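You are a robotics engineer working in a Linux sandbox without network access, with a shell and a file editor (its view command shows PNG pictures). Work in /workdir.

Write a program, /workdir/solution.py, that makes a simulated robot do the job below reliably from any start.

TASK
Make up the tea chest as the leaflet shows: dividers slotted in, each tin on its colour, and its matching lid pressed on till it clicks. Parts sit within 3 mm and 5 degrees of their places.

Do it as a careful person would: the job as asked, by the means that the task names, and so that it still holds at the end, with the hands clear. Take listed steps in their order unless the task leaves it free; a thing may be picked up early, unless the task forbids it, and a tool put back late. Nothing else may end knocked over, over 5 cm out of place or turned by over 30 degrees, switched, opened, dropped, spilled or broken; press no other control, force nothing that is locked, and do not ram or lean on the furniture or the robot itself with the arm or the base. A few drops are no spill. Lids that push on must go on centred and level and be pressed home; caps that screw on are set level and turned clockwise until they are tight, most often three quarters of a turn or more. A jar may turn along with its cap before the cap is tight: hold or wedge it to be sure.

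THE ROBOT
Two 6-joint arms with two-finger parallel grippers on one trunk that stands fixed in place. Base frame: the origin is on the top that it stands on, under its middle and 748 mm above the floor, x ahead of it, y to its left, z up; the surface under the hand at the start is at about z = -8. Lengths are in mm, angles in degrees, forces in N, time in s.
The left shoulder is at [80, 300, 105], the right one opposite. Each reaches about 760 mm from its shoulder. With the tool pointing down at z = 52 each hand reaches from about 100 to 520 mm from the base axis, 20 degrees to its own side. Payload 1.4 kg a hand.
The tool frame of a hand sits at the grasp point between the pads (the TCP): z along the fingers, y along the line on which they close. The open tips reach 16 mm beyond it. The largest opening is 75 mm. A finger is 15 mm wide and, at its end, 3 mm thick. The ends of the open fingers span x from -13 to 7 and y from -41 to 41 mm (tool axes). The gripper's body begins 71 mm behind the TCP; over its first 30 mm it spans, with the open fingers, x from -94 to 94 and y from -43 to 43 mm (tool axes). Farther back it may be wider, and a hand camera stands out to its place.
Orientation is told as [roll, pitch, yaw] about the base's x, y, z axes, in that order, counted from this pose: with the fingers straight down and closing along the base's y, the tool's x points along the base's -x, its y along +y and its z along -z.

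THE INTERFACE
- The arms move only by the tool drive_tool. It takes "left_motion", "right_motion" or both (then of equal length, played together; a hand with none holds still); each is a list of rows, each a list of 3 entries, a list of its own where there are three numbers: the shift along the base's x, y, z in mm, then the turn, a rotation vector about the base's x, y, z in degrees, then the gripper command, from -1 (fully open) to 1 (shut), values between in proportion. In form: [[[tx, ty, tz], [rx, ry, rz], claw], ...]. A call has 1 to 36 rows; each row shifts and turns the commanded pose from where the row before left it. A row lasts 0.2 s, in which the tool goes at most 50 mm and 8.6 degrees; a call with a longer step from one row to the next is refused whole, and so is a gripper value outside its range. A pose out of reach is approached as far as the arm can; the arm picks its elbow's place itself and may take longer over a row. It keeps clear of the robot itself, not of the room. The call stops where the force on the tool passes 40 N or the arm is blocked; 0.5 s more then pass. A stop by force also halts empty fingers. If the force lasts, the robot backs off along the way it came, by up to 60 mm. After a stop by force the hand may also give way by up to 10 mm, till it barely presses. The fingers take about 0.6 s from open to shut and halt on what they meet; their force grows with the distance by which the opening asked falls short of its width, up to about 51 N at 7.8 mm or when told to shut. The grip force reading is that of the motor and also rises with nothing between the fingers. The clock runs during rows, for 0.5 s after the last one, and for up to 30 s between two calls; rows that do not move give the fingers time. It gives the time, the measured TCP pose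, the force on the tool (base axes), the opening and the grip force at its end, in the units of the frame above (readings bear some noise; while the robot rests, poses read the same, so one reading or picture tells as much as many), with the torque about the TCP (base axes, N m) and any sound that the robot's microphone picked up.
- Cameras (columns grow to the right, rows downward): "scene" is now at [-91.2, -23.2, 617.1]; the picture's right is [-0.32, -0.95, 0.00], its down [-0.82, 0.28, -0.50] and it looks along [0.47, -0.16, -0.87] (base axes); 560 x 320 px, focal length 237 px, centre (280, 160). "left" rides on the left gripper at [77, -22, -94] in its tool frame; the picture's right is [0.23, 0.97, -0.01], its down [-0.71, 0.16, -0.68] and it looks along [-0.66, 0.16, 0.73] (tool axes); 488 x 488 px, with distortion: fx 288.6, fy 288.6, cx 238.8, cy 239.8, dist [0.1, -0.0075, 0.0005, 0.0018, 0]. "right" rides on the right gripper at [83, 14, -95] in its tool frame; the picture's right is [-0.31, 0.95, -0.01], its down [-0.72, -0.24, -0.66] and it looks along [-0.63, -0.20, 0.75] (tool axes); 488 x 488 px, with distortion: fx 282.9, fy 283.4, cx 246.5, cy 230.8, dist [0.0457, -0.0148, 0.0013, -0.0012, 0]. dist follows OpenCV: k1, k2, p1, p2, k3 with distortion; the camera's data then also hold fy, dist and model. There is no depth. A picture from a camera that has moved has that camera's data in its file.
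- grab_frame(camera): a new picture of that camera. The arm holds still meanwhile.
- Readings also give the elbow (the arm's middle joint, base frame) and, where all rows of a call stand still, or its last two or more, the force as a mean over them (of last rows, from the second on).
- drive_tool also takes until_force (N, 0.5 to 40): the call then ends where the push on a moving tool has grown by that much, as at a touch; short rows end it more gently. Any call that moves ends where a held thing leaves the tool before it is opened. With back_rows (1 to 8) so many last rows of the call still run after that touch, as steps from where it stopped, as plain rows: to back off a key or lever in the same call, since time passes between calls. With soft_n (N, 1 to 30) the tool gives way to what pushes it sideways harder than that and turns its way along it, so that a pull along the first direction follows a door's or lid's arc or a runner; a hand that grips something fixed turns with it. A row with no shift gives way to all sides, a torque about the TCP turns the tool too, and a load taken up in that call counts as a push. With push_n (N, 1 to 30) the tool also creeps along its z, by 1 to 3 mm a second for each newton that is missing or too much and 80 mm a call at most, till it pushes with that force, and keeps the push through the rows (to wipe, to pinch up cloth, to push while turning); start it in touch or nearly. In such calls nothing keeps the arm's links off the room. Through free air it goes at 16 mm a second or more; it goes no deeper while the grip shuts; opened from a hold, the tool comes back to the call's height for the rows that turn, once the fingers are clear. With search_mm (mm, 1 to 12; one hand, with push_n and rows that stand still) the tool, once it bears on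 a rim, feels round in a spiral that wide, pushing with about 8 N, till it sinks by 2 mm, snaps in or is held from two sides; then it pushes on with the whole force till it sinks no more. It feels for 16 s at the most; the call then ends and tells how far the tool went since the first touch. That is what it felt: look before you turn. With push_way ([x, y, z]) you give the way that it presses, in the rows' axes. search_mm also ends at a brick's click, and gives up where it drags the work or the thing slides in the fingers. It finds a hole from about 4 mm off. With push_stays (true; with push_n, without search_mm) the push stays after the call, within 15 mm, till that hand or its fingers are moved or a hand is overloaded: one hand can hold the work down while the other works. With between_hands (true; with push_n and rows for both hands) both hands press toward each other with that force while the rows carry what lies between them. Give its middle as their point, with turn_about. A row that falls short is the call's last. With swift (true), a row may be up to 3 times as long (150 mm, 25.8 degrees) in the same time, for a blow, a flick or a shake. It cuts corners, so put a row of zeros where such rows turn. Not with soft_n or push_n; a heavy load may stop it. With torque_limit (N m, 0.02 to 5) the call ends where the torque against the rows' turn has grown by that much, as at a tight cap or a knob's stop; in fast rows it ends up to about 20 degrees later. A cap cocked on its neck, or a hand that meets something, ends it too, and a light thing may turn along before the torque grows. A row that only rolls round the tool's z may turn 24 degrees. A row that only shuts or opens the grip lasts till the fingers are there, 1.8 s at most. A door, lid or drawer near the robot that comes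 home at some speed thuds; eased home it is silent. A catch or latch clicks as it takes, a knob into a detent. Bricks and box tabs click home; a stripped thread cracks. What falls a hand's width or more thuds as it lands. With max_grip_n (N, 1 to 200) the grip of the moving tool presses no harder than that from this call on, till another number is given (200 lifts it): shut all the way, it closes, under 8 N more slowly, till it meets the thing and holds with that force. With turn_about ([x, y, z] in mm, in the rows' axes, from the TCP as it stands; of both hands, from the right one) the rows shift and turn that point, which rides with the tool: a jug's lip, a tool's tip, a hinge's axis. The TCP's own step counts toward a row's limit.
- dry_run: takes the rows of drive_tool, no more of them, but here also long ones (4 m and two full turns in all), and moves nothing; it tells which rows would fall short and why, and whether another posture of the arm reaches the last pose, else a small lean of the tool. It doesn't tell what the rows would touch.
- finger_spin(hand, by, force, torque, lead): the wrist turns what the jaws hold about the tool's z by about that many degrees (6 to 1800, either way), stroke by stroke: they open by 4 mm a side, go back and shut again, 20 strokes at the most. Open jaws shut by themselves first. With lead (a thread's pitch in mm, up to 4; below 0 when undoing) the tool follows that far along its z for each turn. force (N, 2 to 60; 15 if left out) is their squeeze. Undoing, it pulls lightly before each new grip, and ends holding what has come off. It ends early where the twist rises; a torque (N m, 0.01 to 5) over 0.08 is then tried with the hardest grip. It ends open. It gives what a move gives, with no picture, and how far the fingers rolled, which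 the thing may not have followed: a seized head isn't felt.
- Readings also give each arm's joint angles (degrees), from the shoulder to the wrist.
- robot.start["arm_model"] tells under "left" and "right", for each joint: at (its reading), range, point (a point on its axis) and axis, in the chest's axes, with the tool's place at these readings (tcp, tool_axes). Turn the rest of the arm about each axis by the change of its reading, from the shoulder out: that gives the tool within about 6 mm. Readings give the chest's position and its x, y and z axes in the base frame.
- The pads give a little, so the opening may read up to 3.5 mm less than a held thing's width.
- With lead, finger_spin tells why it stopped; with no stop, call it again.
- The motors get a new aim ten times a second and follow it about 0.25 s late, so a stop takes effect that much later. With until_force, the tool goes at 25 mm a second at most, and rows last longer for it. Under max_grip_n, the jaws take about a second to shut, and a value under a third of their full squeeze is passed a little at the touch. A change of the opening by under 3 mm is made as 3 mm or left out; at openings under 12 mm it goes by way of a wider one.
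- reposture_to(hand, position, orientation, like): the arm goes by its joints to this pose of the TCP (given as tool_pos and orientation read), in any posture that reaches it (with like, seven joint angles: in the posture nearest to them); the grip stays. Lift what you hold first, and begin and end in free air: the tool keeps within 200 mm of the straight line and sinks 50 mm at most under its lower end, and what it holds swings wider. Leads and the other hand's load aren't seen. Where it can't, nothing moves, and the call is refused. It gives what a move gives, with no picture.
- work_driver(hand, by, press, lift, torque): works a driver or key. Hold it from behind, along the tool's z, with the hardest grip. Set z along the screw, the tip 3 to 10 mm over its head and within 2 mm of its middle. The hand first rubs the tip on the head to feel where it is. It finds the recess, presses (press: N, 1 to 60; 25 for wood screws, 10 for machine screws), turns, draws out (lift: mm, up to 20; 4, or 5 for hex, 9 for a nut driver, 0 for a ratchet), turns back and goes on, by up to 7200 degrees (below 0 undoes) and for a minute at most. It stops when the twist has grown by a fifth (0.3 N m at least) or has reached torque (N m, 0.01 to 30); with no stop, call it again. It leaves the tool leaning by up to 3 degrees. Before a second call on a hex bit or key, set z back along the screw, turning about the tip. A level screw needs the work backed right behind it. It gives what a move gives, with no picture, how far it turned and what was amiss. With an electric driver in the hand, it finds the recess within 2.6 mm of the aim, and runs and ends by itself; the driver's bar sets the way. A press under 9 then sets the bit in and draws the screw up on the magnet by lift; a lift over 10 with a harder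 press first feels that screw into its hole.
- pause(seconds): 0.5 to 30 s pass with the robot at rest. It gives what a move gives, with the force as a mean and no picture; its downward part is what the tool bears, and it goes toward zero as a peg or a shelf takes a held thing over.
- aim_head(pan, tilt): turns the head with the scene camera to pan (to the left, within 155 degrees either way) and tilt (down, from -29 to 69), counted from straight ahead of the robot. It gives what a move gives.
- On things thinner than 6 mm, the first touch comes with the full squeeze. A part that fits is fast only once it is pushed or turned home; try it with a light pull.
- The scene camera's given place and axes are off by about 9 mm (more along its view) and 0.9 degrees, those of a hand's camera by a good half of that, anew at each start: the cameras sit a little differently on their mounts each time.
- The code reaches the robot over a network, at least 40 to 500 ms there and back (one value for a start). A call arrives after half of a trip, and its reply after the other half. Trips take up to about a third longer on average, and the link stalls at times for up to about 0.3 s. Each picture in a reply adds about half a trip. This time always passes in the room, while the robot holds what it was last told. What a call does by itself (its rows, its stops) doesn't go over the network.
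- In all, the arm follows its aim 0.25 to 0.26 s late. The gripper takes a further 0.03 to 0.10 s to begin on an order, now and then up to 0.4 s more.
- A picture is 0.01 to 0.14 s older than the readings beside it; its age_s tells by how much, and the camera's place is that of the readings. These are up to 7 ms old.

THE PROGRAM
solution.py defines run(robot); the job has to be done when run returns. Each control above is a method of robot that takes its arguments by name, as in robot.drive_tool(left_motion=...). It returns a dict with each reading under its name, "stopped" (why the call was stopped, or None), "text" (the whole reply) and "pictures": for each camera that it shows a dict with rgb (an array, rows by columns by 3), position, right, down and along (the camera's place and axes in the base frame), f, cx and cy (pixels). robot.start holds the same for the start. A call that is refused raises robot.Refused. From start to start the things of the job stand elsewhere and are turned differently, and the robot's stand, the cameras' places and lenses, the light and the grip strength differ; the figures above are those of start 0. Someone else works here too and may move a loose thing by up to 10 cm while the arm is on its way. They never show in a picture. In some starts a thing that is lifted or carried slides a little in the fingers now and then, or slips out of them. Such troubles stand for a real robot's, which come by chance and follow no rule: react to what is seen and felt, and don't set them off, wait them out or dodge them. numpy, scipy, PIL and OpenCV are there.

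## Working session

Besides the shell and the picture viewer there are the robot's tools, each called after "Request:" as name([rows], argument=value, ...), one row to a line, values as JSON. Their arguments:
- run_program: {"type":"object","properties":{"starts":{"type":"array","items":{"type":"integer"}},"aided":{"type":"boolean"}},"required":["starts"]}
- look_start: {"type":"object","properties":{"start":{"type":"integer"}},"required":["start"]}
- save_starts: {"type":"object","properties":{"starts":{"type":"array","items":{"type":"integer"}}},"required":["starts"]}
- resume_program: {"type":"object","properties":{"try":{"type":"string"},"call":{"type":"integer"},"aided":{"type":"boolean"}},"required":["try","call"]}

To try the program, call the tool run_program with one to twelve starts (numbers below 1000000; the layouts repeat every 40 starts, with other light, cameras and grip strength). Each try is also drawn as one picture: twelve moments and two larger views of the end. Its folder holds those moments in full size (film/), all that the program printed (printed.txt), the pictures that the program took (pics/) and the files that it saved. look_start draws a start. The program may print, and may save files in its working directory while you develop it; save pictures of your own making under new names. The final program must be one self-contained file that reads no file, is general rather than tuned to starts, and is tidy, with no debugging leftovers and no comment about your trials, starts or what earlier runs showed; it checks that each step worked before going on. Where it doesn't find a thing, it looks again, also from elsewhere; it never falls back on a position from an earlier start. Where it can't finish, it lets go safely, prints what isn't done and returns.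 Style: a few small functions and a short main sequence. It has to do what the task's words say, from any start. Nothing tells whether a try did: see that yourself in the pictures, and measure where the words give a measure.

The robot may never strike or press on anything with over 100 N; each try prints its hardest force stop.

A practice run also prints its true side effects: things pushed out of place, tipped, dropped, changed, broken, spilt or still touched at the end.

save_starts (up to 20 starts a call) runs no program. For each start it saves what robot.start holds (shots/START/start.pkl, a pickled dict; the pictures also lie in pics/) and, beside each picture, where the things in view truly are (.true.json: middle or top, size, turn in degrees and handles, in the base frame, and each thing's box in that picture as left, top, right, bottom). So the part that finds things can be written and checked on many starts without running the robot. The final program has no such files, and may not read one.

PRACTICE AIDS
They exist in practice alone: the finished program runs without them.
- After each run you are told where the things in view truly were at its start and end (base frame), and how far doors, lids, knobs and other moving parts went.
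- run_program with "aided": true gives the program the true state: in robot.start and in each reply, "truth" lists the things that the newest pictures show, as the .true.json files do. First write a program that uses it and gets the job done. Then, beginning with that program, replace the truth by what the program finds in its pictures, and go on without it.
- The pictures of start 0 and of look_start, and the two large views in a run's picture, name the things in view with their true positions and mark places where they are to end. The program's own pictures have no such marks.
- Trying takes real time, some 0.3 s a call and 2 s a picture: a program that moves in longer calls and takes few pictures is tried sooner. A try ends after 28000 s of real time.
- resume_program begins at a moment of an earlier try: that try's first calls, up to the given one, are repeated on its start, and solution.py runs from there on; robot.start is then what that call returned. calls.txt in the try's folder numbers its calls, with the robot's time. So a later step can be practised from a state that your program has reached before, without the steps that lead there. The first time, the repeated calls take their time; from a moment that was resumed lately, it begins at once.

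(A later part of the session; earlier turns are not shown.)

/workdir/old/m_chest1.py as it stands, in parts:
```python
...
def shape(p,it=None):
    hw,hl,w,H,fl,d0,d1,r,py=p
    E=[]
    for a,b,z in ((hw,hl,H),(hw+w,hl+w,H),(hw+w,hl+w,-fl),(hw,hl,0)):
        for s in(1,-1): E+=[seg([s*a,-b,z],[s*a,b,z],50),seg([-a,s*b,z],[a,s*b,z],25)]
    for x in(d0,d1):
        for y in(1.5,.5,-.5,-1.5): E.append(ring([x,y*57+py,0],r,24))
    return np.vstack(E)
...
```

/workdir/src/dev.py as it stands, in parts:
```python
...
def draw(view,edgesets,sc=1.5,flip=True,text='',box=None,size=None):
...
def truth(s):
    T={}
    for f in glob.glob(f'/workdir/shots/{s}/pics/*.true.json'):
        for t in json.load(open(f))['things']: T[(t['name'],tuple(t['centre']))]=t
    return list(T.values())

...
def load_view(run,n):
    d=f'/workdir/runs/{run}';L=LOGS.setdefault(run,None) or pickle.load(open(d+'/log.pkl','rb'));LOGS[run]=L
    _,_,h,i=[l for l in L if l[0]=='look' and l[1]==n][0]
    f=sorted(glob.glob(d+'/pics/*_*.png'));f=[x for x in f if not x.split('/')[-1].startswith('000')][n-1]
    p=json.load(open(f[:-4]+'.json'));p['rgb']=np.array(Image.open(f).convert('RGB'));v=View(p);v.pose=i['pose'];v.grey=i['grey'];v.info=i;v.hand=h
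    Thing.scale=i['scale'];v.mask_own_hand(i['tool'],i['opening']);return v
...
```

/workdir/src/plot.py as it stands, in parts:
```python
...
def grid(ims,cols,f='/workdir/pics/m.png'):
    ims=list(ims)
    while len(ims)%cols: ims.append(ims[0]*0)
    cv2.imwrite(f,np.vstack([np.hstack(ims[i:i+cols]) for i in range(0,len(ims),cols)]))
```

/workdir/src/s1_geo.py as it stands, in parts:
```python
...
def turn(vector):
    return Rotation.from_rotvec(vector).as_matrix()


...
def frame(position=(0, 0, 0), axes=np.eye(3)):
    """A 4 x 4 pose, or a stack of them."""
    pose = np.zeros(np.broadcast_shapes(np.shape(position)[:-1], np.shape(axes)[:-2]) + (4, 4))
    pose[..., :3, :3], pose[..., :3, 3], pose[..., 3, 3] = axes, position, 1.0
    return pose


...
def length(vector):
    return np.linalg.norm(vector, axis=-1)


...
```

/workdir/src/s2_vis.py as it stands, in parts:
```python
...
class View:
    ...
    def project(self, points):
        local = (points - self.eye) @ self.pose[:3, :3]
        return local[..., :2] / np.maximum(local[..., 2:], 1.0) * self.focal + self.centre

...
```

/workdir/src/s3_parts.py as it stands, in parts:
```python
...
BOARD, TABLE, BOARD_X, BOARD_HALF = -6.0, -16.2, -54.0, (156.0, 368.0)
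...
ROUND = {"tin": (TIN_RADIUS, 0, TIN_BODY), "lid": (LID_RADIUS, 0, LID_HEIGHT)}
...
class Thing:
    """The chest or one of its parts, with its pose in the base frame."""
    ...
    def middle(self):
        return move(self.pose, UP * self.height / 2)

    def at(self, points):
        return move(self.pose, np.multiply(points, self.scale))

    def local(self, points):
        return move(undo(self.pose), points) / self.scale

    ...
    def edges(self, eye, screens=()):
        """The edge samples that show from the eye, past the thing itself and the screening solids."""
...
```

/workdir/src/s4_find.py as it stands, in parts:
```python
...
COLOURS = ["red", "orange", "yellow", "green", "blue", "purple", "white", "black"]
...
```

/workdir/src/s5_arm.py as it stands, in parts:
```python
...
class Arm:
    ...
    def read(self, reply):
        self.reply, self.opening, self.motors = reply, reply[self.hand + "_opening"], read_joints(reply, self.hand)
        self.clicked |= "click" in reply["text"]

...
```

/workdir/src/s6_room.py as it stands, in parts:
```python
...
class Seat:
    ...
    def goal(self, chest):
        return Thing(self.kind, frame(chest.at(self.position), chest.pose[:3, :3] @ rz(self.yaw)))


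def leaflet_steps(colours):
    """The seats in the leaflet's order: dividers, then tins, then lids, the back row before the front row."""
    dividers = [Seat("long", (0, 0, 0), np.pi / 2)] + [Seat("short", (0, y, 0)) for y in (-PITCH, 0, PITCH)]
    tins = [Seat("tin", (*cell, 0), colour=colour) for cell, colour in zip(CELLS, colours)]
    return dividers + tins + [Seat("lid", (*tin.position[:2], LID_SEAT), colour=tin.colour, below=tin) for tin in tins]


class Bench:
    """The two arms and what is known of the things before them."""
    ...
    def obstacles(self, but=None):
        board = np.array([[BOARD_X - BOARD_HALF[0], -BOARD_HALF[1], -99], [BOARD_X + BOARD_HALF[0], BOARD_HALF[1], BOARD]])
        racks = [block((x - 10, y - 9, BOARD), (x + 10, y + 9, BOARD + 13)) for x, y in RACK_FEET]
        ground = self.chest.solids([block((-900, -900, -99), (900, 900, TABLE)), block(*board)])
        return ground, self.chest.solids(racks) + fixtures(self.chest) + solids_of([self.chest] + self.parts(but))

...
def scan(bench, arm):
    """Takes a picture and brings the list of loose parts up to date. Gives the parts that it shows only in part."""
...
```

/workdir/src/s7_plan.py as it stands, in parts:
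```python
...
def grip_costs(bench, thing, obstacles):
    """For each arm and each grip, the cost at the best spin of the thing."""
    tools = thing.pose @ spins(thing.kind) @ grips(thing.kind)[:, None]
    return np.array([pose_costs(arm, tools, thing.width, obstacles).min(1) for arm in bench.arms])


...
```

```bash
cd /workdir/src; cat s8_job.py dbg.py dev.py t_scan.py fake.py plot.py; cat ../tools/mont.py ../tools/crop.py
```

```text
from s7_plan import *  #DEV


# ---------------------------------------------------------------- handling the parts

ENTRY = {"long": RIM, "short": RIM, "tin": DIVIDER_HEIGHT, "lid": TIN_HEIGHT - LID_SEAT}


def look_again(bench, arm, thing):
    """Brings the thing and its neighbours up to date from close by."""
    view = arm.look()
    for other in bench.loose:
        if other is thing or (length(other.middle - thing.middle) < 100 and view.shows(other.cloud()).mean() > 0.7):
            found = refit(bench, view, other, 2.5)
            if found.score > 0.5:
                other.pose, other.misfits = found.pose, (found.misfits + other.misfits) / 2
            elif other is thing:
                bench.loose.remove(thing)
                raise Setback("it is no longer where it was")


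def pick_up(bench, arm, thing, grip):
    bench.use(arm)
    grip = best_spin(arm, thing, grip, bench.obstacles(thing))
    arm.set_jaws(FULL_OPENING)
    bench.travel(arm, arm.joints_for(backed_off(thing.pose @ grip, 75)))
    look_again(bench, arm, thing)
    arm.slide(backed_off(thing.pose @ grip, 32))
    look_again(bench, arm, thing)
    tool = thing.pose @ grip
    arm.set_jaws(thing.width + 11)
    arm.settle(backed_off(tool, 22), 1.5, 4.0, 2.0)
    arm.slide(tool, 0.3)
    arm.settle(tool, 1.2, 1.5, 1.5)
    arm.set_jaws(0.0)
    bench.loose.remove(thing)
    if abs(arm.opening + 1.5 - thing.width) > 3:
        raise Setback("the fingers did not get it")
    arm.held = thing.posed(undo(arm.tool) @ thing.pose)
    arm.held.pose = frame(arm.held.pose[:3, 3] * [1, 0, 1], grip[:3, :3].T)
    arm.slide(raised(arm.tool, 50))
    check_hold(arm, arm.look())


def check_hold(arm, view):
    """Measures how the held thing sits between the fingers."""
    tool = arm.tool
    for play in (1.0, 4.0):
        thing = arm.held.posed(tool @ arm.held.pose)
        doubt = doubt_of(np.array([1.2 * play, 0.5, 1.2 * play]), np.array([0.5, 2.5 * play, 0.5]),
                         thing.pose[:3, 3] - move(tool, PAD), tool[:3, :3])
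        found = thing.fitted(view, doubt)
        if found.score > 0.5 and arm.opening > thing.width - 4.5:
            arm.held = found.posed(undo(tool) @ found.pose)
            return found
    raise Setback("it does not sit well in the fingers")


def let_go(arm):
    """Opens the fingers a little and draws them back; gives the thing where it was left."""
    thing = arm.held.posed(arm.tool @ arm.held.pose)
    arm.set_jaws(thing.width + 8)
    arm.held = None
    arm.slide(backed_off(arm.tool, 45))
    return thing


def set_down(bench, arm, place):
    tool = place.pose @ best_spin(arm, place, undo(arm.held.pose), bench.obstacles())
    bench.travel(arm, arm.joints_for(raised(tool, 45)))
    arm.settle(raised(tool, 4), 3.0, 3.0, 3.0)
    arm.slide(raised(tool, -3), 0.0)
    bench.loose.append(let_go(arm))


def sight_seat(bench, arm, seat, view, screens=()):
    """Where the part is to end, by the chest in this picture and, for a lid, by its tin."""
    chest = bench.sight_chest(view, screens=screens)
    if chest.score < 0.45:
        raise Setback("the chest does not show")
    goal = seat.goal(chest)
    if seat.below:
        tin = seat.below.thing.posed(chest.pose @ undo(bench.chest.pose) @ seat.below.thing.pose)
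        screens = list(screens) + chest.solids() + solids_of(bench.parts(seat.below.thing))
        tin = tin.fitted(view, doubt_of(np.array([1.5, 1.5, 0.3]), 0.2), screens)
        if tin.score > 0.45:
            goal.pose[:3, 3] = tin.at(LID_SEAT * UP)
    return goal


def line_up(bench, arm, seat, spin, height, shift=np.zeros(3)):
    """Holds the part exactly over its seat at this height; gives the tool's pose for the seated part."""
    for _ in range(4):
        view = arm.look()
        held = check_hold(arm, view)
        goal = sight_seat(bench, arm, seat, view, held.solids()).pose @ frame(shift) @ spin
        tool = goal @ undo(arm.held.pose)
        before = arm.motors
        arm.settle(raised(tool, height), 0.45, 1.8, 2.0 if seat.kind in ROUND else 0.3, arm.held.pose[:3, 3])
        if np.abs(arm.motors - before).max() < 0.3 * DEGREE:
            break
    return tool


def height_over(arm, tool):
    return (arm.tool @ arm.held.pose - tool @ arm.held.pose)[2, 3]


def slot_divider(bench, arm, seat, spin):
    entry = RIM * Thing.scale
    for along in (0.0, 1.0, -1.0, 2.0, -2.0):
        tool = line_up(bench, arm, seat, spin, entry + 4, np.array([along, 0, 0]))
        arm.sink(height_over(arm, tool) - entry + 7)
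        if height_over(arm, tool) < entry - 3.5:
            break
        arm.slide(raised(tool, entry + 6), 0.0)
    else:
        raise Setback("it does not go into its slots")
    arm.slide(tool, 0.0)
    for force in (3, 8, 15):
        if height_over(arm, tool) > 0.8:
            arm.press(force, PAD)


def stand_tin(bench, arm, seat, spin):
    tool = line_up(bench, arm, seat, spin, DIVIDER_HEIGHT * Thing.scale + 8)
    arm.slide(raised(tool, 4))
    tool = line_up(bench, arm, seat, spin, 3.0)
    arm.sink(height_over(arm, tool) + 2.5)


def press_lid(bench, arm, seat, spin):
    entry = (TIN_HEIGHT - LID_SEAT) * Thing.scale
    tool = line_up(bench, arm, seat, spin, entry + 3.5)
    arm.clicked = False
    arm.sink(height_over(arm, tool) - entry + 5)
    for force in (8, 16, 24, 30):
        if not arm.clicked:
            arm.press(force, arm.held.middle)


def put_in(bench, arm, seat):
    goal, grip = seat.goal(bench.chest), undo(arm.held.pose)
    spin = best_spin(arm, goal, grip, bench.obstacles()) @ arm.held.pose
    bench.travel(arm, arm.joints_for(raised(goal.pose @ spin @ grip, ENTRY[seat.kind] + 28)))
    arm.slide(raised(goal.pose @ spin @ grip, ENTRY[seat.kind] + 15))
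    {"tin": stand_tin, "lid": press_lid}.get(seat.kind, slot_divider)(bench, arm, seat, spin)
    seat.thing = let_go(arm)


def fill(bench, seat):
    around = bench.chest.middle
    for _ in range(8):
        try:
            if seat not in stock(bench):
                take_stock(bench, around, 130.0, 8)
            thing = stock(bench)[seat]
            around = thing.middle
            arm, grip, stopover = plan(bench, thing, seat)
            pick_up(bench, arm, thing, grip)
            if not stopover:
                return put_in(bench, arm, seat)
            set_down(bench, arm, stopover)
        except Setback as setback:
            print(seat.name, setback)
            arm = bench.busy
            if arm.held and arm.opening > 1.5:
                raise
            arm.held = None
            arm.set_jaws(arm.opening + 10)
            arm.slide(raised(arm.tool, 40))


def run(robot):
    bench = Bench(robot)
    calibrate(bench)
    take_stock(bench, bench.chest.at([-50, 0, 0]), np.array([260.0, 540.0]), 24)
    for seat in bench.seats:
        fill(bench, seat)
    bench.park(bench.busy)
from s8_job import *  #DEV
import pickle,time,traceback
np.set_printoptions(precision=2,suppress=True,linewidth=220)
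LOG=[];NP=[0];CLK=[0]
_f=None
def say(*a):
    global _f
    if _f is None: _f=open('dbg.txt','w')
    print(f'[{CLK[0]:.0f}s p{NP[0]}]',*a,file=_f,flush=True)
class Spy:
    def __init__(s,r): s._r=r;s.start=r.start;s.Refused=r.Refused;s.n=0
    def __getattr__(s,k):
        def f(**kw):
            r=getattr(s._r,k)(**kw);s.n+=1
            if k=='grab_frame':
                NP[0]+=1
                if 'truth' in r: LOG.append(('truth',r['truth'],NP[0]))
            else:
                CLK[0]=r.get('clock',CLK[0])
                n=[x for x in r['text'].split('\n') if x and not x.startswith(('left_','right_','chest','head','clock','left joints','right joints','stops so'))]
                if n: say('call',s.n,k,n)
            return r
        return f
def wrap(cls,name):
    def deco(g):
        f=getattr(cls,name) if cls else globals()[name]
        h=lambda *a,**k:g(f,*a,**k)
        setattr(cls,name,h) if cls else globals().__setitem__(name,h)
        return g
    return deco
@wrap(Arm,'send')
def _send(f,s,aims,**k):
    m=s.motors
    try: return f(s,aims,**k)
    finally: LOG.append(('send',s.hand,m,np.array(aims),s.motors,s.opening,s.reply[s.hand+'_contact_force']))
BENCH=[None]
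def nm(t): return (COLOURS[t.misfits.argmin()]+' ' if t.kind in ROUND else '')+t.kind
def tw(o): return np.r_[o[:3],o[3:]/DEGREE].round(1)
def ds(t): return f'{nm(t)} {t.middle.round()} ln{lean(t.pose)/DEGREE:.0f} s{t.score:.2f}'+(f' m{t.misfits.min():.1f}' if t.misfits.min()>1 else '')
@wrap(Arm,'look')
def _look(f,s,**k):
    v=f(s,**k);v.n=NP[0];LOG.append(('look',NP[0],s.hand,dict(pose=v.pose,q=s.q,motors=s.motors,tool=s.tool,opening=s.opening,grey=s.grey,scale=Thing.scale,mount=s.mount,chest=BENCH[0].chest.pose,parts=[(t.kind,t.pose,t.score,t.misfits) for t in BENCH[0].parts()],nloose=len(BENCH[0].loose))));return v
@wrap(Thing,'fitted')
def _fitted(f,s,v,*a,**k):
    r=f(s,v,*a,**k);LOG.append(('fit',getattr(v,'n',0),s.kind,s.pose,r.pose,r.score))
    if VERB[0]: say('   fit',s.kind,f'{r.score:.2f}',tw(offset(s.pose,r.pose)))
    return r
VERB=[0]
@wrap(None,'adjust')
def _adj(f,s,si):
    r=f(s,si);say('calib scale',round(Thing.scale,4),s.chest.pose[:3,3],len(si),'rms',np.sqrt((r[-6*len(si):].reshape(-1,6)**2).mean(0))*[.7,.7,.7,.2,.2,.2],*[a.bias/DEGREE for a in s.arms])
@wrap(Bench,'__init__')
def _in(f,s,r): BENCH[0]=s;f(s,r)
@wrap(None,'scan')
def _scan(f,b,arm,*a):
    v=VERB[0];VERB[0]=0;r=f(b,arm,*a);VERB[0]=v;say('scan',arm.hand,len(b.loose),len(stock(b)));LOG.append(('scan',NP[0],[(t.kind,t.pose,t.score,t.misfits) for t in b.loose]));return r
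@wrap(None,'take_stock')
def _ts(f,b,*a):
    f(b,*a);say('STOCK',[ds(t) for t in b.loose],'MISSING',[s.name for s in b.seats if not s.thing and s not in stock(b)]);VERB[0]=1
@wrap(None,'plan')
def _plan(f,b,t,seat,*a):
    t0=time.process_time();r=f(b,t,seat,*a);g=r[1];say('PLAN',seat.name,ds(t),r[0].hand,'tilt',round(np.arctan2(g[0,2],-g[2,2])/DEGREE),'x',round(move(g,PAD)[0]),'via',r[2] and ds(r[2]),f'{time.process_time()-t0:.1f}s');return r
@wrap(Arm,'settle')
def _settle(f,s,tool,*a):
    n=s.robot.n;f(s,tool,*a);p=frame(a[3]) if len(a)>3 else np.eye(4);say('  settle',s.robot.n-n,tw(offset(s.tool@p,tool@p)))
def moved(name):
    @wrap(Arm,name)
    def _m(f,s,*a):
        T=s.tool;f(s,*a);say('  '+name,np.round(a[0],1),tw(offset(T,s.tool)),'open',s.opening,*(['F',LOG[-2][-1]] if name=='press' else []))
for n_ in('sink','press','set_jaws'): moved(n_)
@wrap(None,'height_over')
def _ho(f,arm,tool):
    r=f(arm,tool);say('  over',tw(offset(tool@arm.held.pose,arm.tool@arm.held.pose)));return r
@wrap(None,'put_in')
def _pi(f,b,arm,seat):
    f(b,arm,seat)
    if seat.thing: say('DONE',seat.name,b.chest.local(seat.thing.pose[:3,3])-seat.position,'calls',arm.robot.n)
@wrap(Setback,'__init__')
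def _sb(f,s,*a): f(s,*a);say('SETBACK',*a)
_run=run
def run(robot):
    t=time.time();c=time.process_time();r=Spy(robot)
    try: _run(r)
    except Exception as e: print([f'{x.name}:{x.lineno}' for x in traceback.extract_tb(e.__traceback__) if x.name[0] not in '_<'],repr(e))
    finally:
        pickle.dump(LOG,open('log.pkl','wb'));print(f'calls {r.n} pics {NP[0]} real {time.time()-t:.0f} cpu {time.process_time()-c:.0f} clock {CLK[0]}')
from s3_parts import *
from plot import *
import pickle,glob
np.set_printoptions(precision=2,suppress=True,linewidth=200)
def draw(view,edgesets,sc=1.5,flip=True,text='',box=None,size=None):
    im=(255*view.rgb[...,::-1]**0.75).astype(np.uint8)
    b=cv2.morphologyEx(np.uint8(view.usable>0.5),cv2.MORPH_GRADIENT,np.ones((2,2)))>0; im[b]=(im[b]*.5+[127,0,0])
    o=np.zeros(2)
    if box is not None:
        c,h=box; h=int(h); o=np.round(np.array(c)-h).astype(int); sc=size/(2*h)
        im=cv2.warpAffine(im,np.float32([[1,0,-o[0]],[0,1,-o[1]]]),(2*h,2*h)); im=cv2.resize(im,(size,size),interpolation=cv2.INTER_CUBIC)
    else: im=cv2.resize(im,None,fx=sc,fy=sc,interpolation=cv2.INTER_CUBIC)
    for k,e in enumerate(edgesets):
        if len(e)==0: continue
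        for p in ((view.project(e[:,:3])-o+.5)*sc-.5).clip(-99,9999): cv2.circle(im,(int(p[0]*8),int(p[1]*8)),5,[(0,255,0),(0,0,255),(255,255,0),(255,0,255)][k%4],-1,cv2.LINE_AA,3)
    if flip: im=np.ascontiguousarray(im[::-1,::-1])
    for i,t in enumerate(text.split('\n')): cv2.putText(im,t,(4,14+15*i),0,.45,(0,255,255),1,cv2.LINE_AA)
    return im

import json
def truth(s):
    T={}
    for f in glob.glob(f'/workdir/shots/{s}/pics/*.true.json'):
        for t in json.load(open(f))['things']: T[(t['name'],tuple(t['centre']))]=t
    return list(T.values())

from PIL import Image
def load_view(run,n):
    d=f'/workdir/runs/{run}';L=LOGS.setdefault(run,None) or pickle.load(open(d+'/log.pkl','rb'));LOGS[run]=L
    _,_,h,i=[l for l in L if l[0]=='look' and l[1]==n][0]
    f=sorted(glob.glob(d+'/pics/*_*.png'));f=[x for x in f if not x.split('/')[-1].startswith('000')][n-1]
    p=json.load(open(f[:-4]+'.json'));p['rgb']=np.array(Image.open(f).convert('RGB'));v=View(p);v.pose=i['pose'];v.grey=i['grey'];v.info=i;v.hand=h
    Thing.scale=i['scale'];v.mask_own_hand(i['tool'],i['opening']);return v
LOGS={}
from dev import *
from s8_job import *
import sys,time
class R: pass
def nm(t): return (COLOURS[t.misfits.argmin()]+' ' if t.kind in ROUND else '')+t.kind
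for s in (6,9,30):
    r=R();r.start=pickle.load(open(f'../shots/{s}/start.pkl','rb'));b=Bench(r);b.seats=leaflet_steps([0,4,2,7,5,6,3,1]);run=f'011_start{s}';t0=time.time();N=[]
    for n in range(95,106):
        v=load_view(run,n);b.chest.pose=v.info['chest'];a=R();a.look=lambda:v;g=scan(b,a);N.append((len(b.loose),len(stock(b)),len(g)))
    print(s,N,time.time()-t0,[x.name for x in b.seats if x not in stock(b)],'extra',[(nm(t),t.middle.round(),round(t.score,2)) for t in b.loose if t not in stock(b).values()])
    for seat,t in stock(b).items():
        t0=time.time()
        try: arm,g,st=plan(b,t,seat);print('  ',seat.name,t.middle.round(),round(lean(t.pose)/DEGREE),round(t.score,2),arm.hand,round(np.arctan2(g[0,2],-g[2,2])/DEGREE),st and (st.middle.round(),round(lean(st.pose))),round(time.time()-t0,1))
        except Setback as e: print('  ',seat.name,t.middle.round(),e)
        b.loose.remove(t);seat.thing=seat.goal(b.chest)
from dev import *
from s6_room import *
import time
class R: pass
for s in (6,0,9):
    r=R();r.start=pickle.load(open(f'../shots/{s}/start.pkl','rb'));Thing.scale=1;t=time.time();b=Bench(r)
    for a in b.arms: print(s,Thing.scale,len(b.outlooks(a)[0]),(np.array(b.chest_outlooks(a))/DEGREE).round()[:3].tolist(),time.time()-t)
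import cv2,numpy as np
COL=[(200,0,0),(0,0,220),(0,150,0),(0,140,200),(160,0,160),(0,0,0)]
def panel(series,title='',w=330,h=230,line=True):
    im=np.full((h,w,3),255,np.uint8)
    X=np.concatenate([s[0] for s in series]);Y=np.concatenate([s[1] for s in series])
    x0,x1,y0,y1=np.nanmin(X),np.nanmax(X)+1e-9,np.nanmin(Y),np.nanmax(Y)+1e-9
    for k,(x,y) in enumerate(series):
        P=np.c_[40+(np.array(x)-x0)/(x1-x0)*(w-48),h-18-(np.array(y)-y0)/(y1-y0)*(h-38)].astype(np.int32)
        if line: cv2.polylines(im,[P],False,COL[k%6],1,cv2.LINE_AA)
        for p in P: cv2.circle(im,tuple(map(int,p)),1 if line else 2,COL[k%6],-1)
    for t,p in((f'{y1:.3g}',(0,24)),(f'{y0:.3g}',(0,h-18)),(f'{x0:.3g}',(36,h-4)),(f'{x1:.3g}',(w-40,h-4)),(title,(60,11))): cv2.putText(im,t,p,0,.38,(0,0,0),1,cv2.LINE_AA)
    return im
def grid(ims,cols,f='/workdir/pics/m.png'):
    ims=list(ims)
    while len(ims)%cols: ims.append(ims[0]*0)
    cv2.imwrite(f,np.vstack([np.hstack(ims[i:i+cols]) for i in range(0,len(ims),cols)]))
import sys,cv2,numpy as np,glob
# mont.py run cols scale n1 n2 ...
run=glob.glob(f'/workdir/runs/{int(sys.argv[1]):03d}_*')[0]; cols=int(sys.argv[2]); sc=float(sys.argv[3])
ims=[]
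for n in sys.argv[4:]:
    f=sorted(glob.glob(f'{run}/pics/{int(n):03d}_*.png'))[0]
    im=cv2.imread(f)
    if 'scene' in f: im=cv2.copyMakeBorder(im[:,36:524],84,84,0,0,cv2.BORDER_CONSTANT)
    else: im=im[::-1,::-1]
    im=cv2.resize(im,None,fx=sc,fy=sc,interpolation=cv2.INTER_CUBIC if sc>1 else cv2.INTER_AREA)
    im=(255*(im/255.)**0.75).astype(np.uint8)
    cv2.putText(im,n,(4,16),0,0.55,(0,255,255),2); ims.append(im)
while len(ims)%cols: ims.append(ims[0]*0)
cv2.imwrite('/workdir/pics/m.png',np.vstack([np.hstack(ims[i:i+cols]) for i in range(0,len(ims),cols)]))
import sys,cv2,numpy as np,glob
# crop.py run cols size n,x,y,half ...  (x,y in the turned picture)
run=glob.glob(f'/workdir/runs/{int(sys.argv[1]):03d}_*')[0]; cols=int(sys.argv[2]); S=int(sys.argv[3])
ims=[]
for a in sys.argv[4:]:
    n,x,y,h=map(int,a.split(','))
    f=sorted(glob.glob(f'{run}/pics/{n:03d}_*.png'))[0]
    im=cv2.imread(f)
    if 'scene' not in f: im=im[::-1,::-1]
    im=cv2.copyMakeBorder(im,h,h,h,h,cv2.BORDER_CONSTANT)[y:y+2*h,x:x+2*h]
    im=cv2.resize(im,(S,S),interpolation=cv2.INTER_CUBIC)
    im=(255*(im/255.)**0.6).astype(np.uint8)
    cv2.putText(im,a,(4,16),0,0.55,(0,255,255),2); ims.append(im)
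while len(ims)%cols: ims.append(ims[0]*0)
cv2.imwrite('/workdir/pics/m.png',np.vstack([np.hstack(ims[i:i+cols]) for i in range(0,len(ims),cols)]))
```

```bash
cd /workdir/src; python - <<'E'
import re
s=open('s1_geo.py').read()
s=s.replace("""    return Rotation.from_rotvec(vector).as_matrix()
""","""    return Rotation.from_rotvec(np.reshape(vector, (-1, 3))).as_matrix().reshape(np.shape(vector) + (3,))
""")
open('s1_geo.py','w').write(s)
E
time python t_scan.py
```

```text
6 [(5, 5, 4), (6, 6, 14), (8, 8, 19), (8, 8, 4), (8, 8, 3), (8, 8, 14), (9, 9, 17), (13, 13, 15), (15, 15, 2), (16, 16, 0), (16, 16, 1)] 12.213682413101196 ['long divider', 'purple tin', 'green tin', 'white lid'] extra []
   short divider [247. -89.  21.] 1 0.86 right 12 None 0.0
   short divider [221.  48.  23.] 0 0.78 left 6 None 0.0
   short divider [261. 105.  20.] 1 0.75 left 6 None 0.0
   red tin [243. 454.  22.] 1 0.75 left 22 None 0.1
   blue tin [279. 228.  28.] 1 0.76 left 17 None 0.1
   yellow tin [285. 320.  33.] 1 0.82 left 12 None 0.1
   black tin [454. 386.  32.] 1 0.84 left 12 None 0.1
   white tin [325. 453.  21.] 1 0.71 left 12 None 0.1
   orange tin [348. 298.  29.] 1 0.74 left 6 None 0.1
   red lid [ 296. -179.   -2.] no grip leads to the seat
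   blue lid [ 337. -266.   -1.] no grip leads to the seat
   yellow lid [ 462. -289.   -2.] no grip leads to the seat
   black lid [ 323. -384.  -10.] no grip leads to the seat
   purple lid [ 355. -148.   -2.] no grip leads to the seat
   green lid [186. -81.  -5.] no grip leads to the seat
   orange lid [ 478. -379.  -12.] no grip leads to the seat
9 [(7, 7, 5), (9, 9, 1), (9, 9, 0), (10, 10, 9), (11, 11, 1), (12, 12, 5), (15, 15, 4), (17, 17, 1), (18, 18, 2), (19, 19, 1), (19, 18, 7)] 11.983633041381836 ['short divider', 'black tin'] extra [('white tin', array([277., 195.,  35.]), np.float64(0.75))]
   long divider [ 326. -158.   26.] 0 0.82 right -7 None 0.0
   short divider [ 312. -316.   25.] 1 0.88 right 12 None 0.0
   short divider [ 278. -176.   26.] 1 0.79 right 12 None 0.0
   red tin [125. 117.  15.] 90 0.74 left 58 (array([167., -61.,  26.]), 0) 0.6
   blue tin [300.  16.  32.] 0 0.72 right 17 None 0.1
   yellow tin [337. 293.  14.] 89 0.7 left 52 None 0.3
   purple tin [313.  87.  33.] 1 0.86 right 17 None 0.1
   white tin [474. 132.  33.] 0 0.74 left 12 (array([128.,  -5.,  26.]), 0) 0.3
   green tin [234. 251.  12.] 91 0.7 left 52 None 0.3
   orange tin [439.  28.  35.] 0 0.83 right 22 None 0.1
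   red lid [ 491. -401.    4.] no grip leads to the seat
   blue lid [ 361. -645.   -6.] no grip leads to the seat
   yellow lid [ 565. -340.    6.] no grip leads to the seat
   black lid [ 391. -361.    5.] no grip leads to the seat
   purple lid [ 448. -515.    6.] no grip leads to the seat
   white lid [ 586. -465.    6.] no grip leads to the seat
   green lid [ 327. -396.    3.] no grip leads to the seat
   orange lid [ 517. -589.   -5.] no grip leads to the seat
30 [(6, 6, 1), (8, 8, 0), (8, 8, 1), (9, 9, 17), (12, 12, 23), (15, 15, 2), (16, 16, 5), (17, 17, 27), (18, 18, 1), (19, 19, 2), (19, 19, 0)] 11.75951623916626 ['long divider'] extra []
   short divider [248. 110.  23.] 1 0.77 left 6 None 0.0
   short divider [234. 276.  12.] 11 0.78 left 6 None 0.0
   short divider [301. 396.  24.] 0 0.83 left 6 None 0.0
   red tin [345. 603.  32.] 0 0.92 left 12 None 0.0
   blue tin [532. 407.  32.] 1 0.82 left 17 None 0.0
   yellow tin [409. 513.  38.] 0 0.78 left 12 None 0.1
   black tin [436. 568.  35.] 1 0.75 left 17 None 0.0
   purple tin [658. 495.  12.] no grip leads to the seat
   white tin [243. 477.  18.] no grip leads to the seat
   green tin [556. 649.  17.] no grip leads to the seat
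   orange tin [465. 401.  33.] 0 0.8 left 12 None 0.1
   red lid [463. -63.  -2.] no grip leads to the seat
   blue lid [ 162. -142.   -3.] 1 0.78 left 12 None 0.1
   yellow lid [482.  14.   4.] no grip leads to the seat
   black lid [214. 150.  -8.] no grip leads to the seat
   purple lid [ 458. -116.   -4.] no grip leads to the seat
   white lid [ 262. -161.  -13.] no grip leads to the seat
   green lid [371.  45.  -0.] no grip leads to the seat
   orange lid [ 394. -202.   -0.] 0 0.53 right 0 (array([114., -62.,  -1.]), 0) 0.4
real	1m0.545s
user	1m16.720s
sys	0m1.098s
```

View /workdir/start0/pics/000_scene.png

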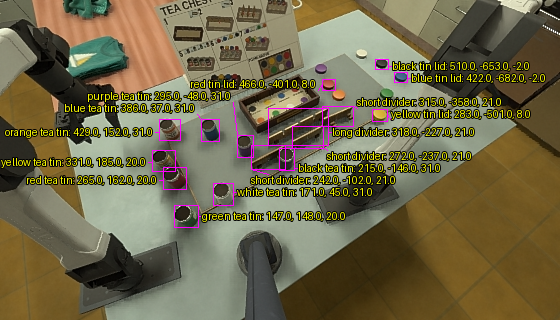

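```bash
cd /workdir/src; cat > t.py <<'E'
from dev import *
from s8_job import *
class R: pass
s=6
r=R();r.start=pickle.load(open(f'../shots/{s}/start.pkl','rb'));b=Bench(r);b.seats=leaflet_steps([0,4,2,7,5,6,3,1])
print(b.chest.pose)
for seat in b.seats[:12]: seat.thing=seat.goal(b.chest)
for seat in b.seats[12:]:
    c=grip_costs(b,seat.goal(b.chest),b.obstacles());print(seat.name);print(c.clip(0,99).round(1));seat.thing=seat.goal(b.chest)
t=Thing('lid',frame(b.chest.at([-60,-250,BOARD])));print(grip_costs(b,t,b.obstacles()).clip(0,99).round(1))
E
python t.py
```

```text
[[  1.    -0.08   0.   400.8 ]
 [  0.08   1.     0.    64.34]
 [  0.     0.     1.    10.  ]
 [  0.     0.     0.     1.  ]]
red lid
[[99.  99.   4.   2.  99.  99.  99.  99.  99.  99.   1.1  1.4  1.9  2.6  3.6  4.8  6. ]
 [ 5.9  4.2  3.   2.2  2.2 99.  99.  99.  99.   0.9  1.   1.4  1.8  2.6  3.6  4.7  5.9]]
blue lid
[[99.  99.   5.2  1.6  1.5 99.  99.  99.  99.   0.7  1.   1.3  1.8  2.5  3.6  4.7  6.1]
 [99.  99.   8.1 99.  99.  99.  99.  99.  99.  99.   1.2  1.4  1.9  2.6  3.6  4.8  6. ]]
yellow lid
[[99.  99.   3.1  1.6  1.2  1.9 99.  99.   0.6  0.6  0.9  1.3  1.8  2.5  3.6  4.8  6. ]
 [99.  99.   5.  99.  99.  99.  99.  99.  99.  99.  99.  99.   1.9  2.6  3.7  5.   6.2]]
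black lid
[[ 5.6  3.9  2.6  1.6  1.   0.9  1.5  1.1  0.5  0.6  0.9  1.3  1.8  2.5  3.6  4.7  5.9]
 [99.  99.  99.  99.  99.  99.  99.  99.  99.  99.  99.  99.  99.   2.7  3.7  5.1  6.2]]
purple lid
[[ 5.6  3.9  2.6  1.6  1.5 99.  99.  99.  99.   0.7  1.   1.3  1.8  2.5  3.5  4.7  5.9]
 [ 7.1  5.   3.8  3.1  1.6  1.6 99.  99.   0.6  0.6  0.9  1.3  1.8  2.5  3.5  4.7  5.9]]
white lid
[[ 8.   5.7  4.3  3.2  2.6  2.2  4.1 99.   0.5  0.6  0.9  1.3  1.8  2.5  3.5  4.7  5.9]
 [ 7.   4.8  3.4  2.7  2.8 99.  99.  99.  99.   0.8  1.   1.3  1.8  2.5  3.5  4.7  5.9]]
green lid
[[ 8.2  5.9  4.6  3.   2.3  1.5  1.5  0.6  0.4  0.6  0.9  1.3  1.8  2.5  3.6  4.7  5.9]
 [ 6.6  4.5  3.1  2.2 99.  99.  99.  99.  99.  99.   1.1  1.4  1.9  2.6  3.6  4.7  6. ]]
orange lid
[[ 5.8  4.1  2.8  1.8  1.3  0.9  0.8  0.4  0.4  0.6  0.9  1.3  1.8  2.5  3.6  4.7  5.9]
 [ 6.   4.5 99.  99.  99.  99.  99.  99.  99.  99.  99.  99.   1.9  2.6  3.6  4.7  5.9]]
[[99.  99.   4.  99.  99.  99.  99.  99.  99.  99.  99.  99.   2.   2.6  4.4 99.  99. ]
 [99.  99.   2.5  1.4  0.7  0.3  0.1  0.1  0.3  0.5  0.9  1.3  1.8  2.6  6.1 99.  99. ]]
```

```bash
cd /workdir/src; cat > t.py <<'E'
from dev import *
from s8_job import *
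for t in truth(6): print(t)
class R: pass
s=6
r=R();r.start=pickle.load(open(f'../shots/{s}/start.pkl','rb'));b=Bench(r);b.seats=leaflet_steps([0,4,2,7,5,6,3,1]);run=f'011_start{s}'
ims=[]
for n in range(101,106):
    v=load_view(run,n);b.chest.pose=v.info['chest'];a=R();a.look=lambda:v;old=list(b.loose);g=scan(b,a)
    for t in b.loose:
        if t not in old and t.kind=='lid':
            c=v.project(t.middle);h=32*283/length(t.middle-v.eye)*1.2
            ims+=[draw(v,[t.edges(v.eye)],box=(c,h),size=240,text=f'{b.chest.local(t.pose[:3,3]).round(1)}\n{length(t.middle-v.eye):.0f}'),draw(v,[],box=(c,h),size=240)]
print(b.chest.pose,Thing.scale)
grid(ims[:18],6)
E
python t.py
```

```text
{'name': 'long divider', 'centre': [275.0, 52.0, 23.0], 'size': [223.0, 5.0, 38.0], 'yaw': 94.0, 'tilt': 0, 'foot_top_z': [3.0, 42.0]}
{'name': 'short divider', 'centre': [216.0, 186.0, 23.0], 'size': [108.0, 5.0, 38.0], 'yaw': 94.0, 'tilt': 0, 'foot_top_z': [3.0, 42.0]}
{'name': 'short divider', 'centre': [227.0, 48.0, 23.0], 'size': [108.0, 5.0, 38.0], 'yaw': 94.0, 'tilt': 0, 'foot_top_z': [3.0, 42.0]}
{'name': 'short divider', 'centre': [254.0, -88.0, 23.0], 'size': [108.0, 5.0, 38.0], 'yaw': 94.0, 'tilt': 0, 'foot_top_z': [3.0, 42.0]}
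{'name': 'black tea tin', 'centre': [458.0, 386.0, 32.0], 'size': [42.0, 42.0, 57.0], 'yaw': -83.0, 'tilt': 0, 'foot_top_z': [3.0, 61.0], 'box': [300, 219, 370, 289]}
{'name': 'yellow tea tin', 'centre': [293.0, 323.0, 32.0], 'size': [42.0, 42.0, 57.0], 'yaw': 173.0, 'tilt': 0, 'foot_top_z': [3.0, 61.0], 'box': [299, -21, 422, 18]}
{'name': 'blue tea tin', 'centre': [285.0, 231.0, 32.0], 'size': [42.0, 42.0, 57.0], 'yaw': 153.0, 'tilt': 0, 'foot_top_z': [3.0, 61.0]}
{'name': 'orange tea tin', 'centre': [444.0, 264.0, 32.0], 'size': [42.0, 42.0, 57.0], 'yaw': 41.0, 'tilt': 0, 'foot_top_z': [3.0, 61.0], 'box': [151, 176, 217, 264]}
{'name': 'green tea tin', 'centre': [329.0, 452.0, 22.0], 'size': [42.0, 42.0, 57.0], 'yaw': 15.0, 'tilt': 0, 'foot_top_z': [-7.0, 50.0], 'box': [455, 59, 495, 138]}
{'name': 'white tea tin', 'centre': [354.0, 298.0, 32.0], 'size': [42.0, 42.0, 57.0], 'yaw': -12.0, 'tilt': 0, 'foot_top_z': [3.0, 61.0], 'box': [227, 46, 313, 152]}
{'name': 'black tin lid', 'centre': [331.0, -377.0, -1.0], 'size': [45.0, 45.0, 12.0], 'yaw': -175.0, 'tilt': 0, 'foot_top_z': [-7.0, 5.0]}
{'name': 'yellow tin lid', 'centre': [466.0, -286.0, 10.0], 'size': [45.0, 45.0, 12.0], 'yaw': 42.0, 'tilt': 0, 'foot_top_z': [3.0, 16.0]}
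{'name': 'blue tin lid', 'centre': [339.0, -263.0, 10.0], 'size': [45.0, 45.0, 12.0], 'yaw': -141.0, 'tilt': 0, 'foot_top_z': [3.0, 16.0]}
{'name': 'red tin lid', 'centre': [299.0, -178.0, 10.0], 'size': [45.0, 45.0, 12.0], 'yaw': 158.0, 'tilt': 0, 'foot_top_z': [3.0, 16.0]}
{'name': 'orange tin lid', 'centre': [482.0, -372.0, -1.0], 'size': [45.0, 45.0, 12.0], 'yaw': -123.0, 'tilt': 0, 'foot_top_z': [-7.0, 5.0]}
{'name': 'green tin lid', 'centre': [192.0, -80.0, 10.0], 'size': [45.0, 45.0, 12.0], 'yaw': -163.0, 'tilt': 0, 'foot_top_z': [3.0, 16.0]}
[[  1.    -0.07   0.   385.24]
 [  0.07   1.     0.    59.6 ]
 [  0.     0.     1.    10.1 ]
 [  0.     0.     0.     1.  ]] 1.0063450284504984Traceback (most recent call last):
  File "/workdir/src/t.py", line 15, in <module>
    grid(ims[:18],6)
    ~~~~^^^^^^^^^^^^
  File "/workdir/src/plot.py", line 16, in grid
    cv2.imwrite(f,np.vstack([np.hstack(ims[i:i+cols]) for i in range(0,len(ims),cols)]))
                  ~~~~~~~~~^^^^^^^^^^^^^^^^^^^^^^^^^^^^^^^^^^^^^^^^^^^^^^^^^^^^^^^^^^^^
    return _nx.concatenate(arrs, 0, dtype=dtype, casting=casting)
           ~~~~~~~~~~~~~~~^^^^^^^^^^^^^^^^^^^^^^^^^^^^^^^^^^^^^^^
ValueError: need at least one array to concatenate
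```

View /workdir/pics/m.png

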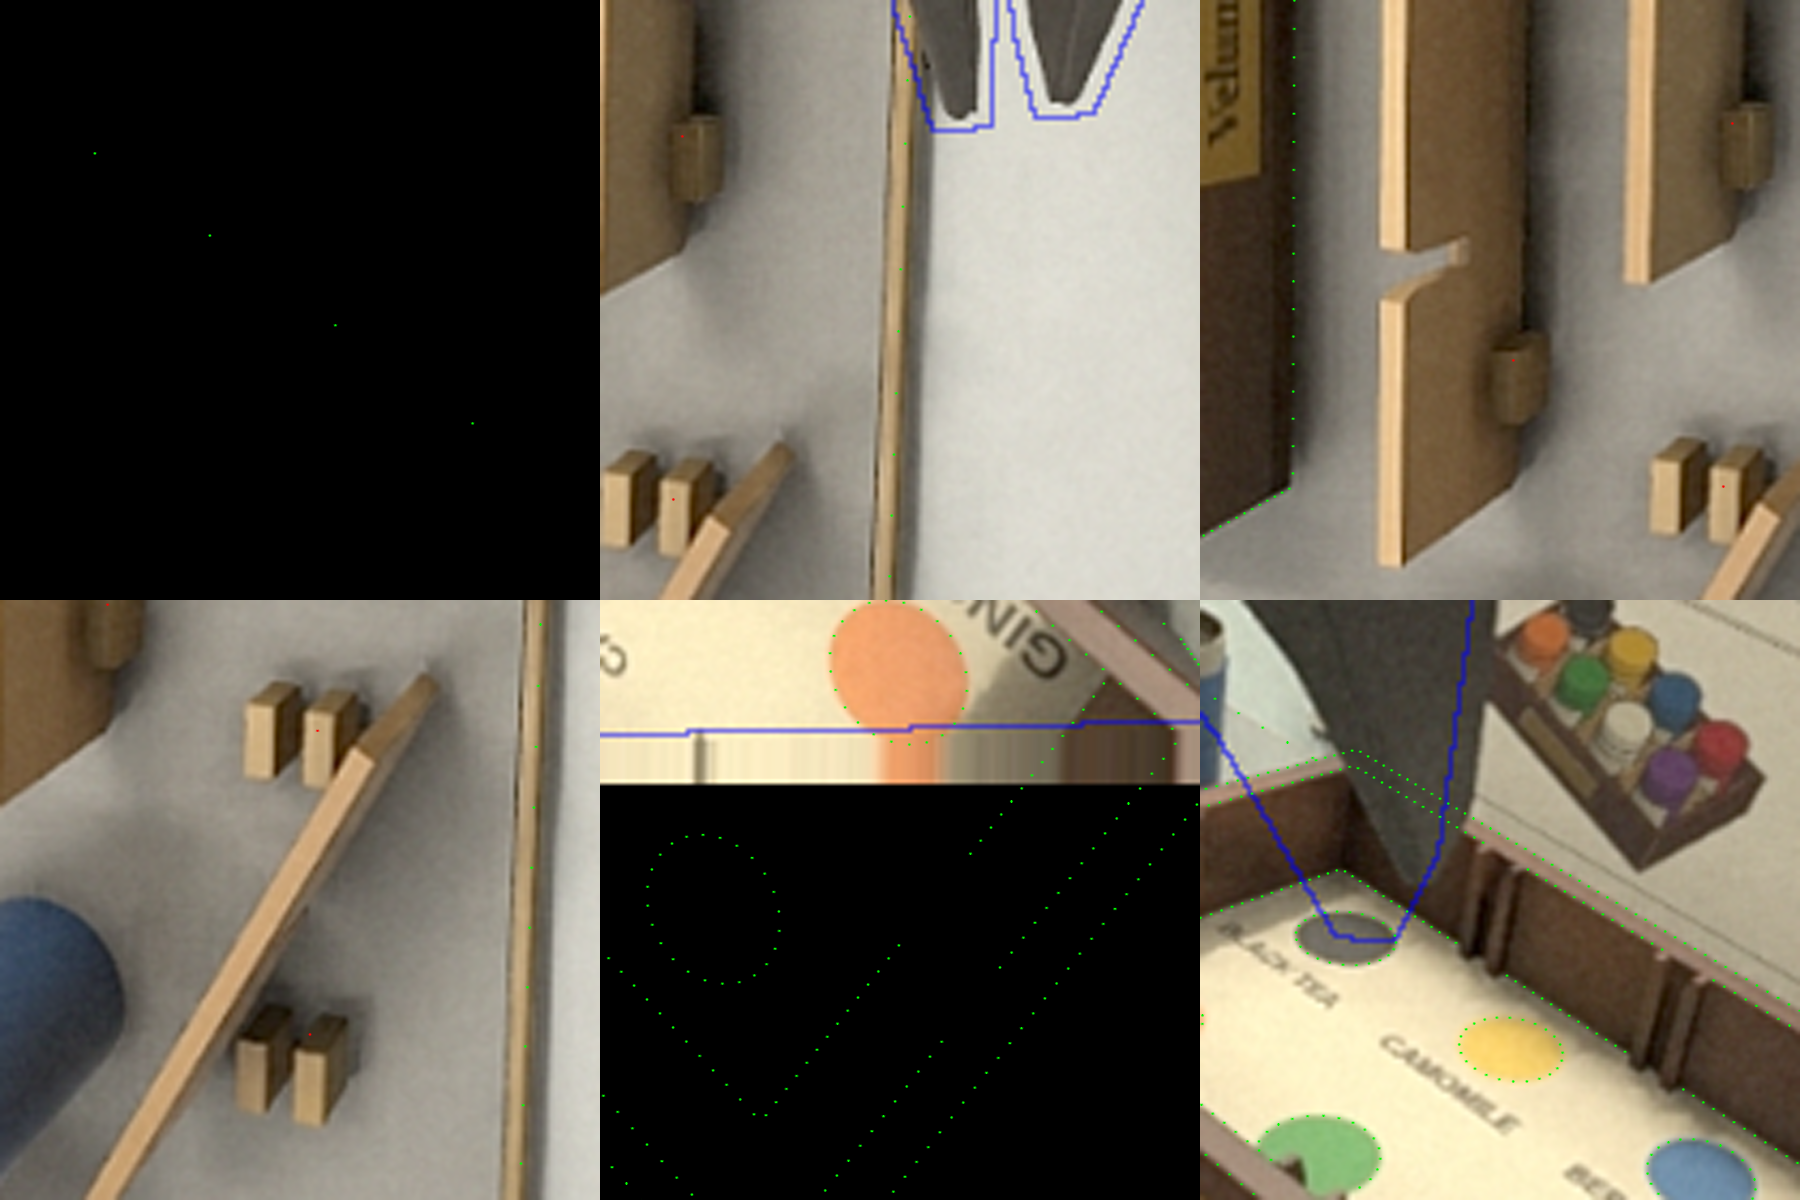

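```bash
cd /workdir/src; cat > t.py <<'E'
from dev import *
from s8_job import *
import sys
class R: pass
s=int(sys.argv[1])
def nm(t): return (COLOURS[t.misfits.argmin()]+' ' if t.kind in ROUND else '')+t.kind
r=R();r.start=pickle.load(open(f'../shots/{s}/start.pkl','rb'));b=Bench(r);b.seats=leaflet_steps([0,4,2,7,5,6,3,1]);run=f'011_start{s}'
ims=[]
for n in range(95,106):
    v=load_view(run,n);b.chest.pose=v.info['chest'];a=R();a.look=lambda:v;old=list(b.loose);g=scan(b,a)
    new=[t for t in b.loose if t not in old]
    print(n,v.grey,[(nm(t),t.middle.round(),round(float(t.misfits.min()),1)) for t in new])
    ims+=[draw(v,[np.vstack([np.zeros((0,7))]+[t.edges(v.eye)[::2] for t in new]),b.chest.edges(v.eye)[::2]],sc=0.9,text=str(n))]
grid(ims,4)
E
python t.py 6
```

```text
95 [0.57 0.5  0.48] [('orange lid', array([ 479., -378.,  -11.]), 0.2), ('purple lid', array([ 354., -148.,   -2.]), 0.1), ('red lid', array([ 291., -178.,   -2.]), 0.8), ('yellow lid', array([ 463., -289.,   -3.]), 0.5), ('short', array([247., -89.,  21.]), 0.0)]
96 [0.57 0.5  0.48] [('orange lid', array([ 481., -377.,  -13.]), 0.3), ('black lid', array([ 324., -382.,  -11.]), 0.0)]
97 [0.57 0.5  0.48] [('purple lid', array([ 355., -148.,   -2.]), 0.2), ('green lid', array([180., -73.,  -5.]), 0.3), ('blue lid', array([ 333., -266.,   -1.]), 0.9), ('black lid', array([ 324., -386.,  -16.]), 0.0)]
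98 [0.57 0.5  0.48] [('orange lid', array([ 479., -375.,  -12.]), 0.8)]
99 [0.57 0.5  0.48] [('red lid', array([ 296., -179.,   -2.]), 0.8), ('orange lid', array([ 481., -378.,  -10.]), 0.7), ('yellow lid', array([ 466., -290.,   -0.]), 0.5), ('blue lid', array([ 337., -266.,   -1.]), 0.8)]
100 [0.57 0.5  0.48] [('orange lid', array([ 478., -379.,  -12.]), 0.1), ('yellow lid', array([ 462., -289.,   -2.]), 0.2), ('black lid', array([ 323., -384.,  -10.]), 0.0)]
101 [0.57 0.5  0.48] [('green lid', array([186., -81.,  -5.]), 0.4), ('short', array([221.,  48.,  23.]), 0.0)]
102 [0.57 0.55 0.54] [('green tin', array([323., 452.,  21.]), 0.3), ('yellow tin', array([287., 322.,  29.]), 0.1), ('blue tin', array([279., 228.,  28.]), 0.1), ('white tin', array([348., 298.,  29.]), 0.1)]
103 [0.57 0.55 0.54] [('red tin', array([243., 454.,  22.]), 0.3), ('white tin', array([325., 453.,  21.]), 0.4), ('black tin', array([454., 386.,  32.]), 0.1)]
104 [0.57 0.55 0.54] [('yellow tin', array([285., 320.,  33.]), 0.2), ('short', array([261., 105.,  20.]), 0.0)]
105 [0.57 0.55 0.54] []
```

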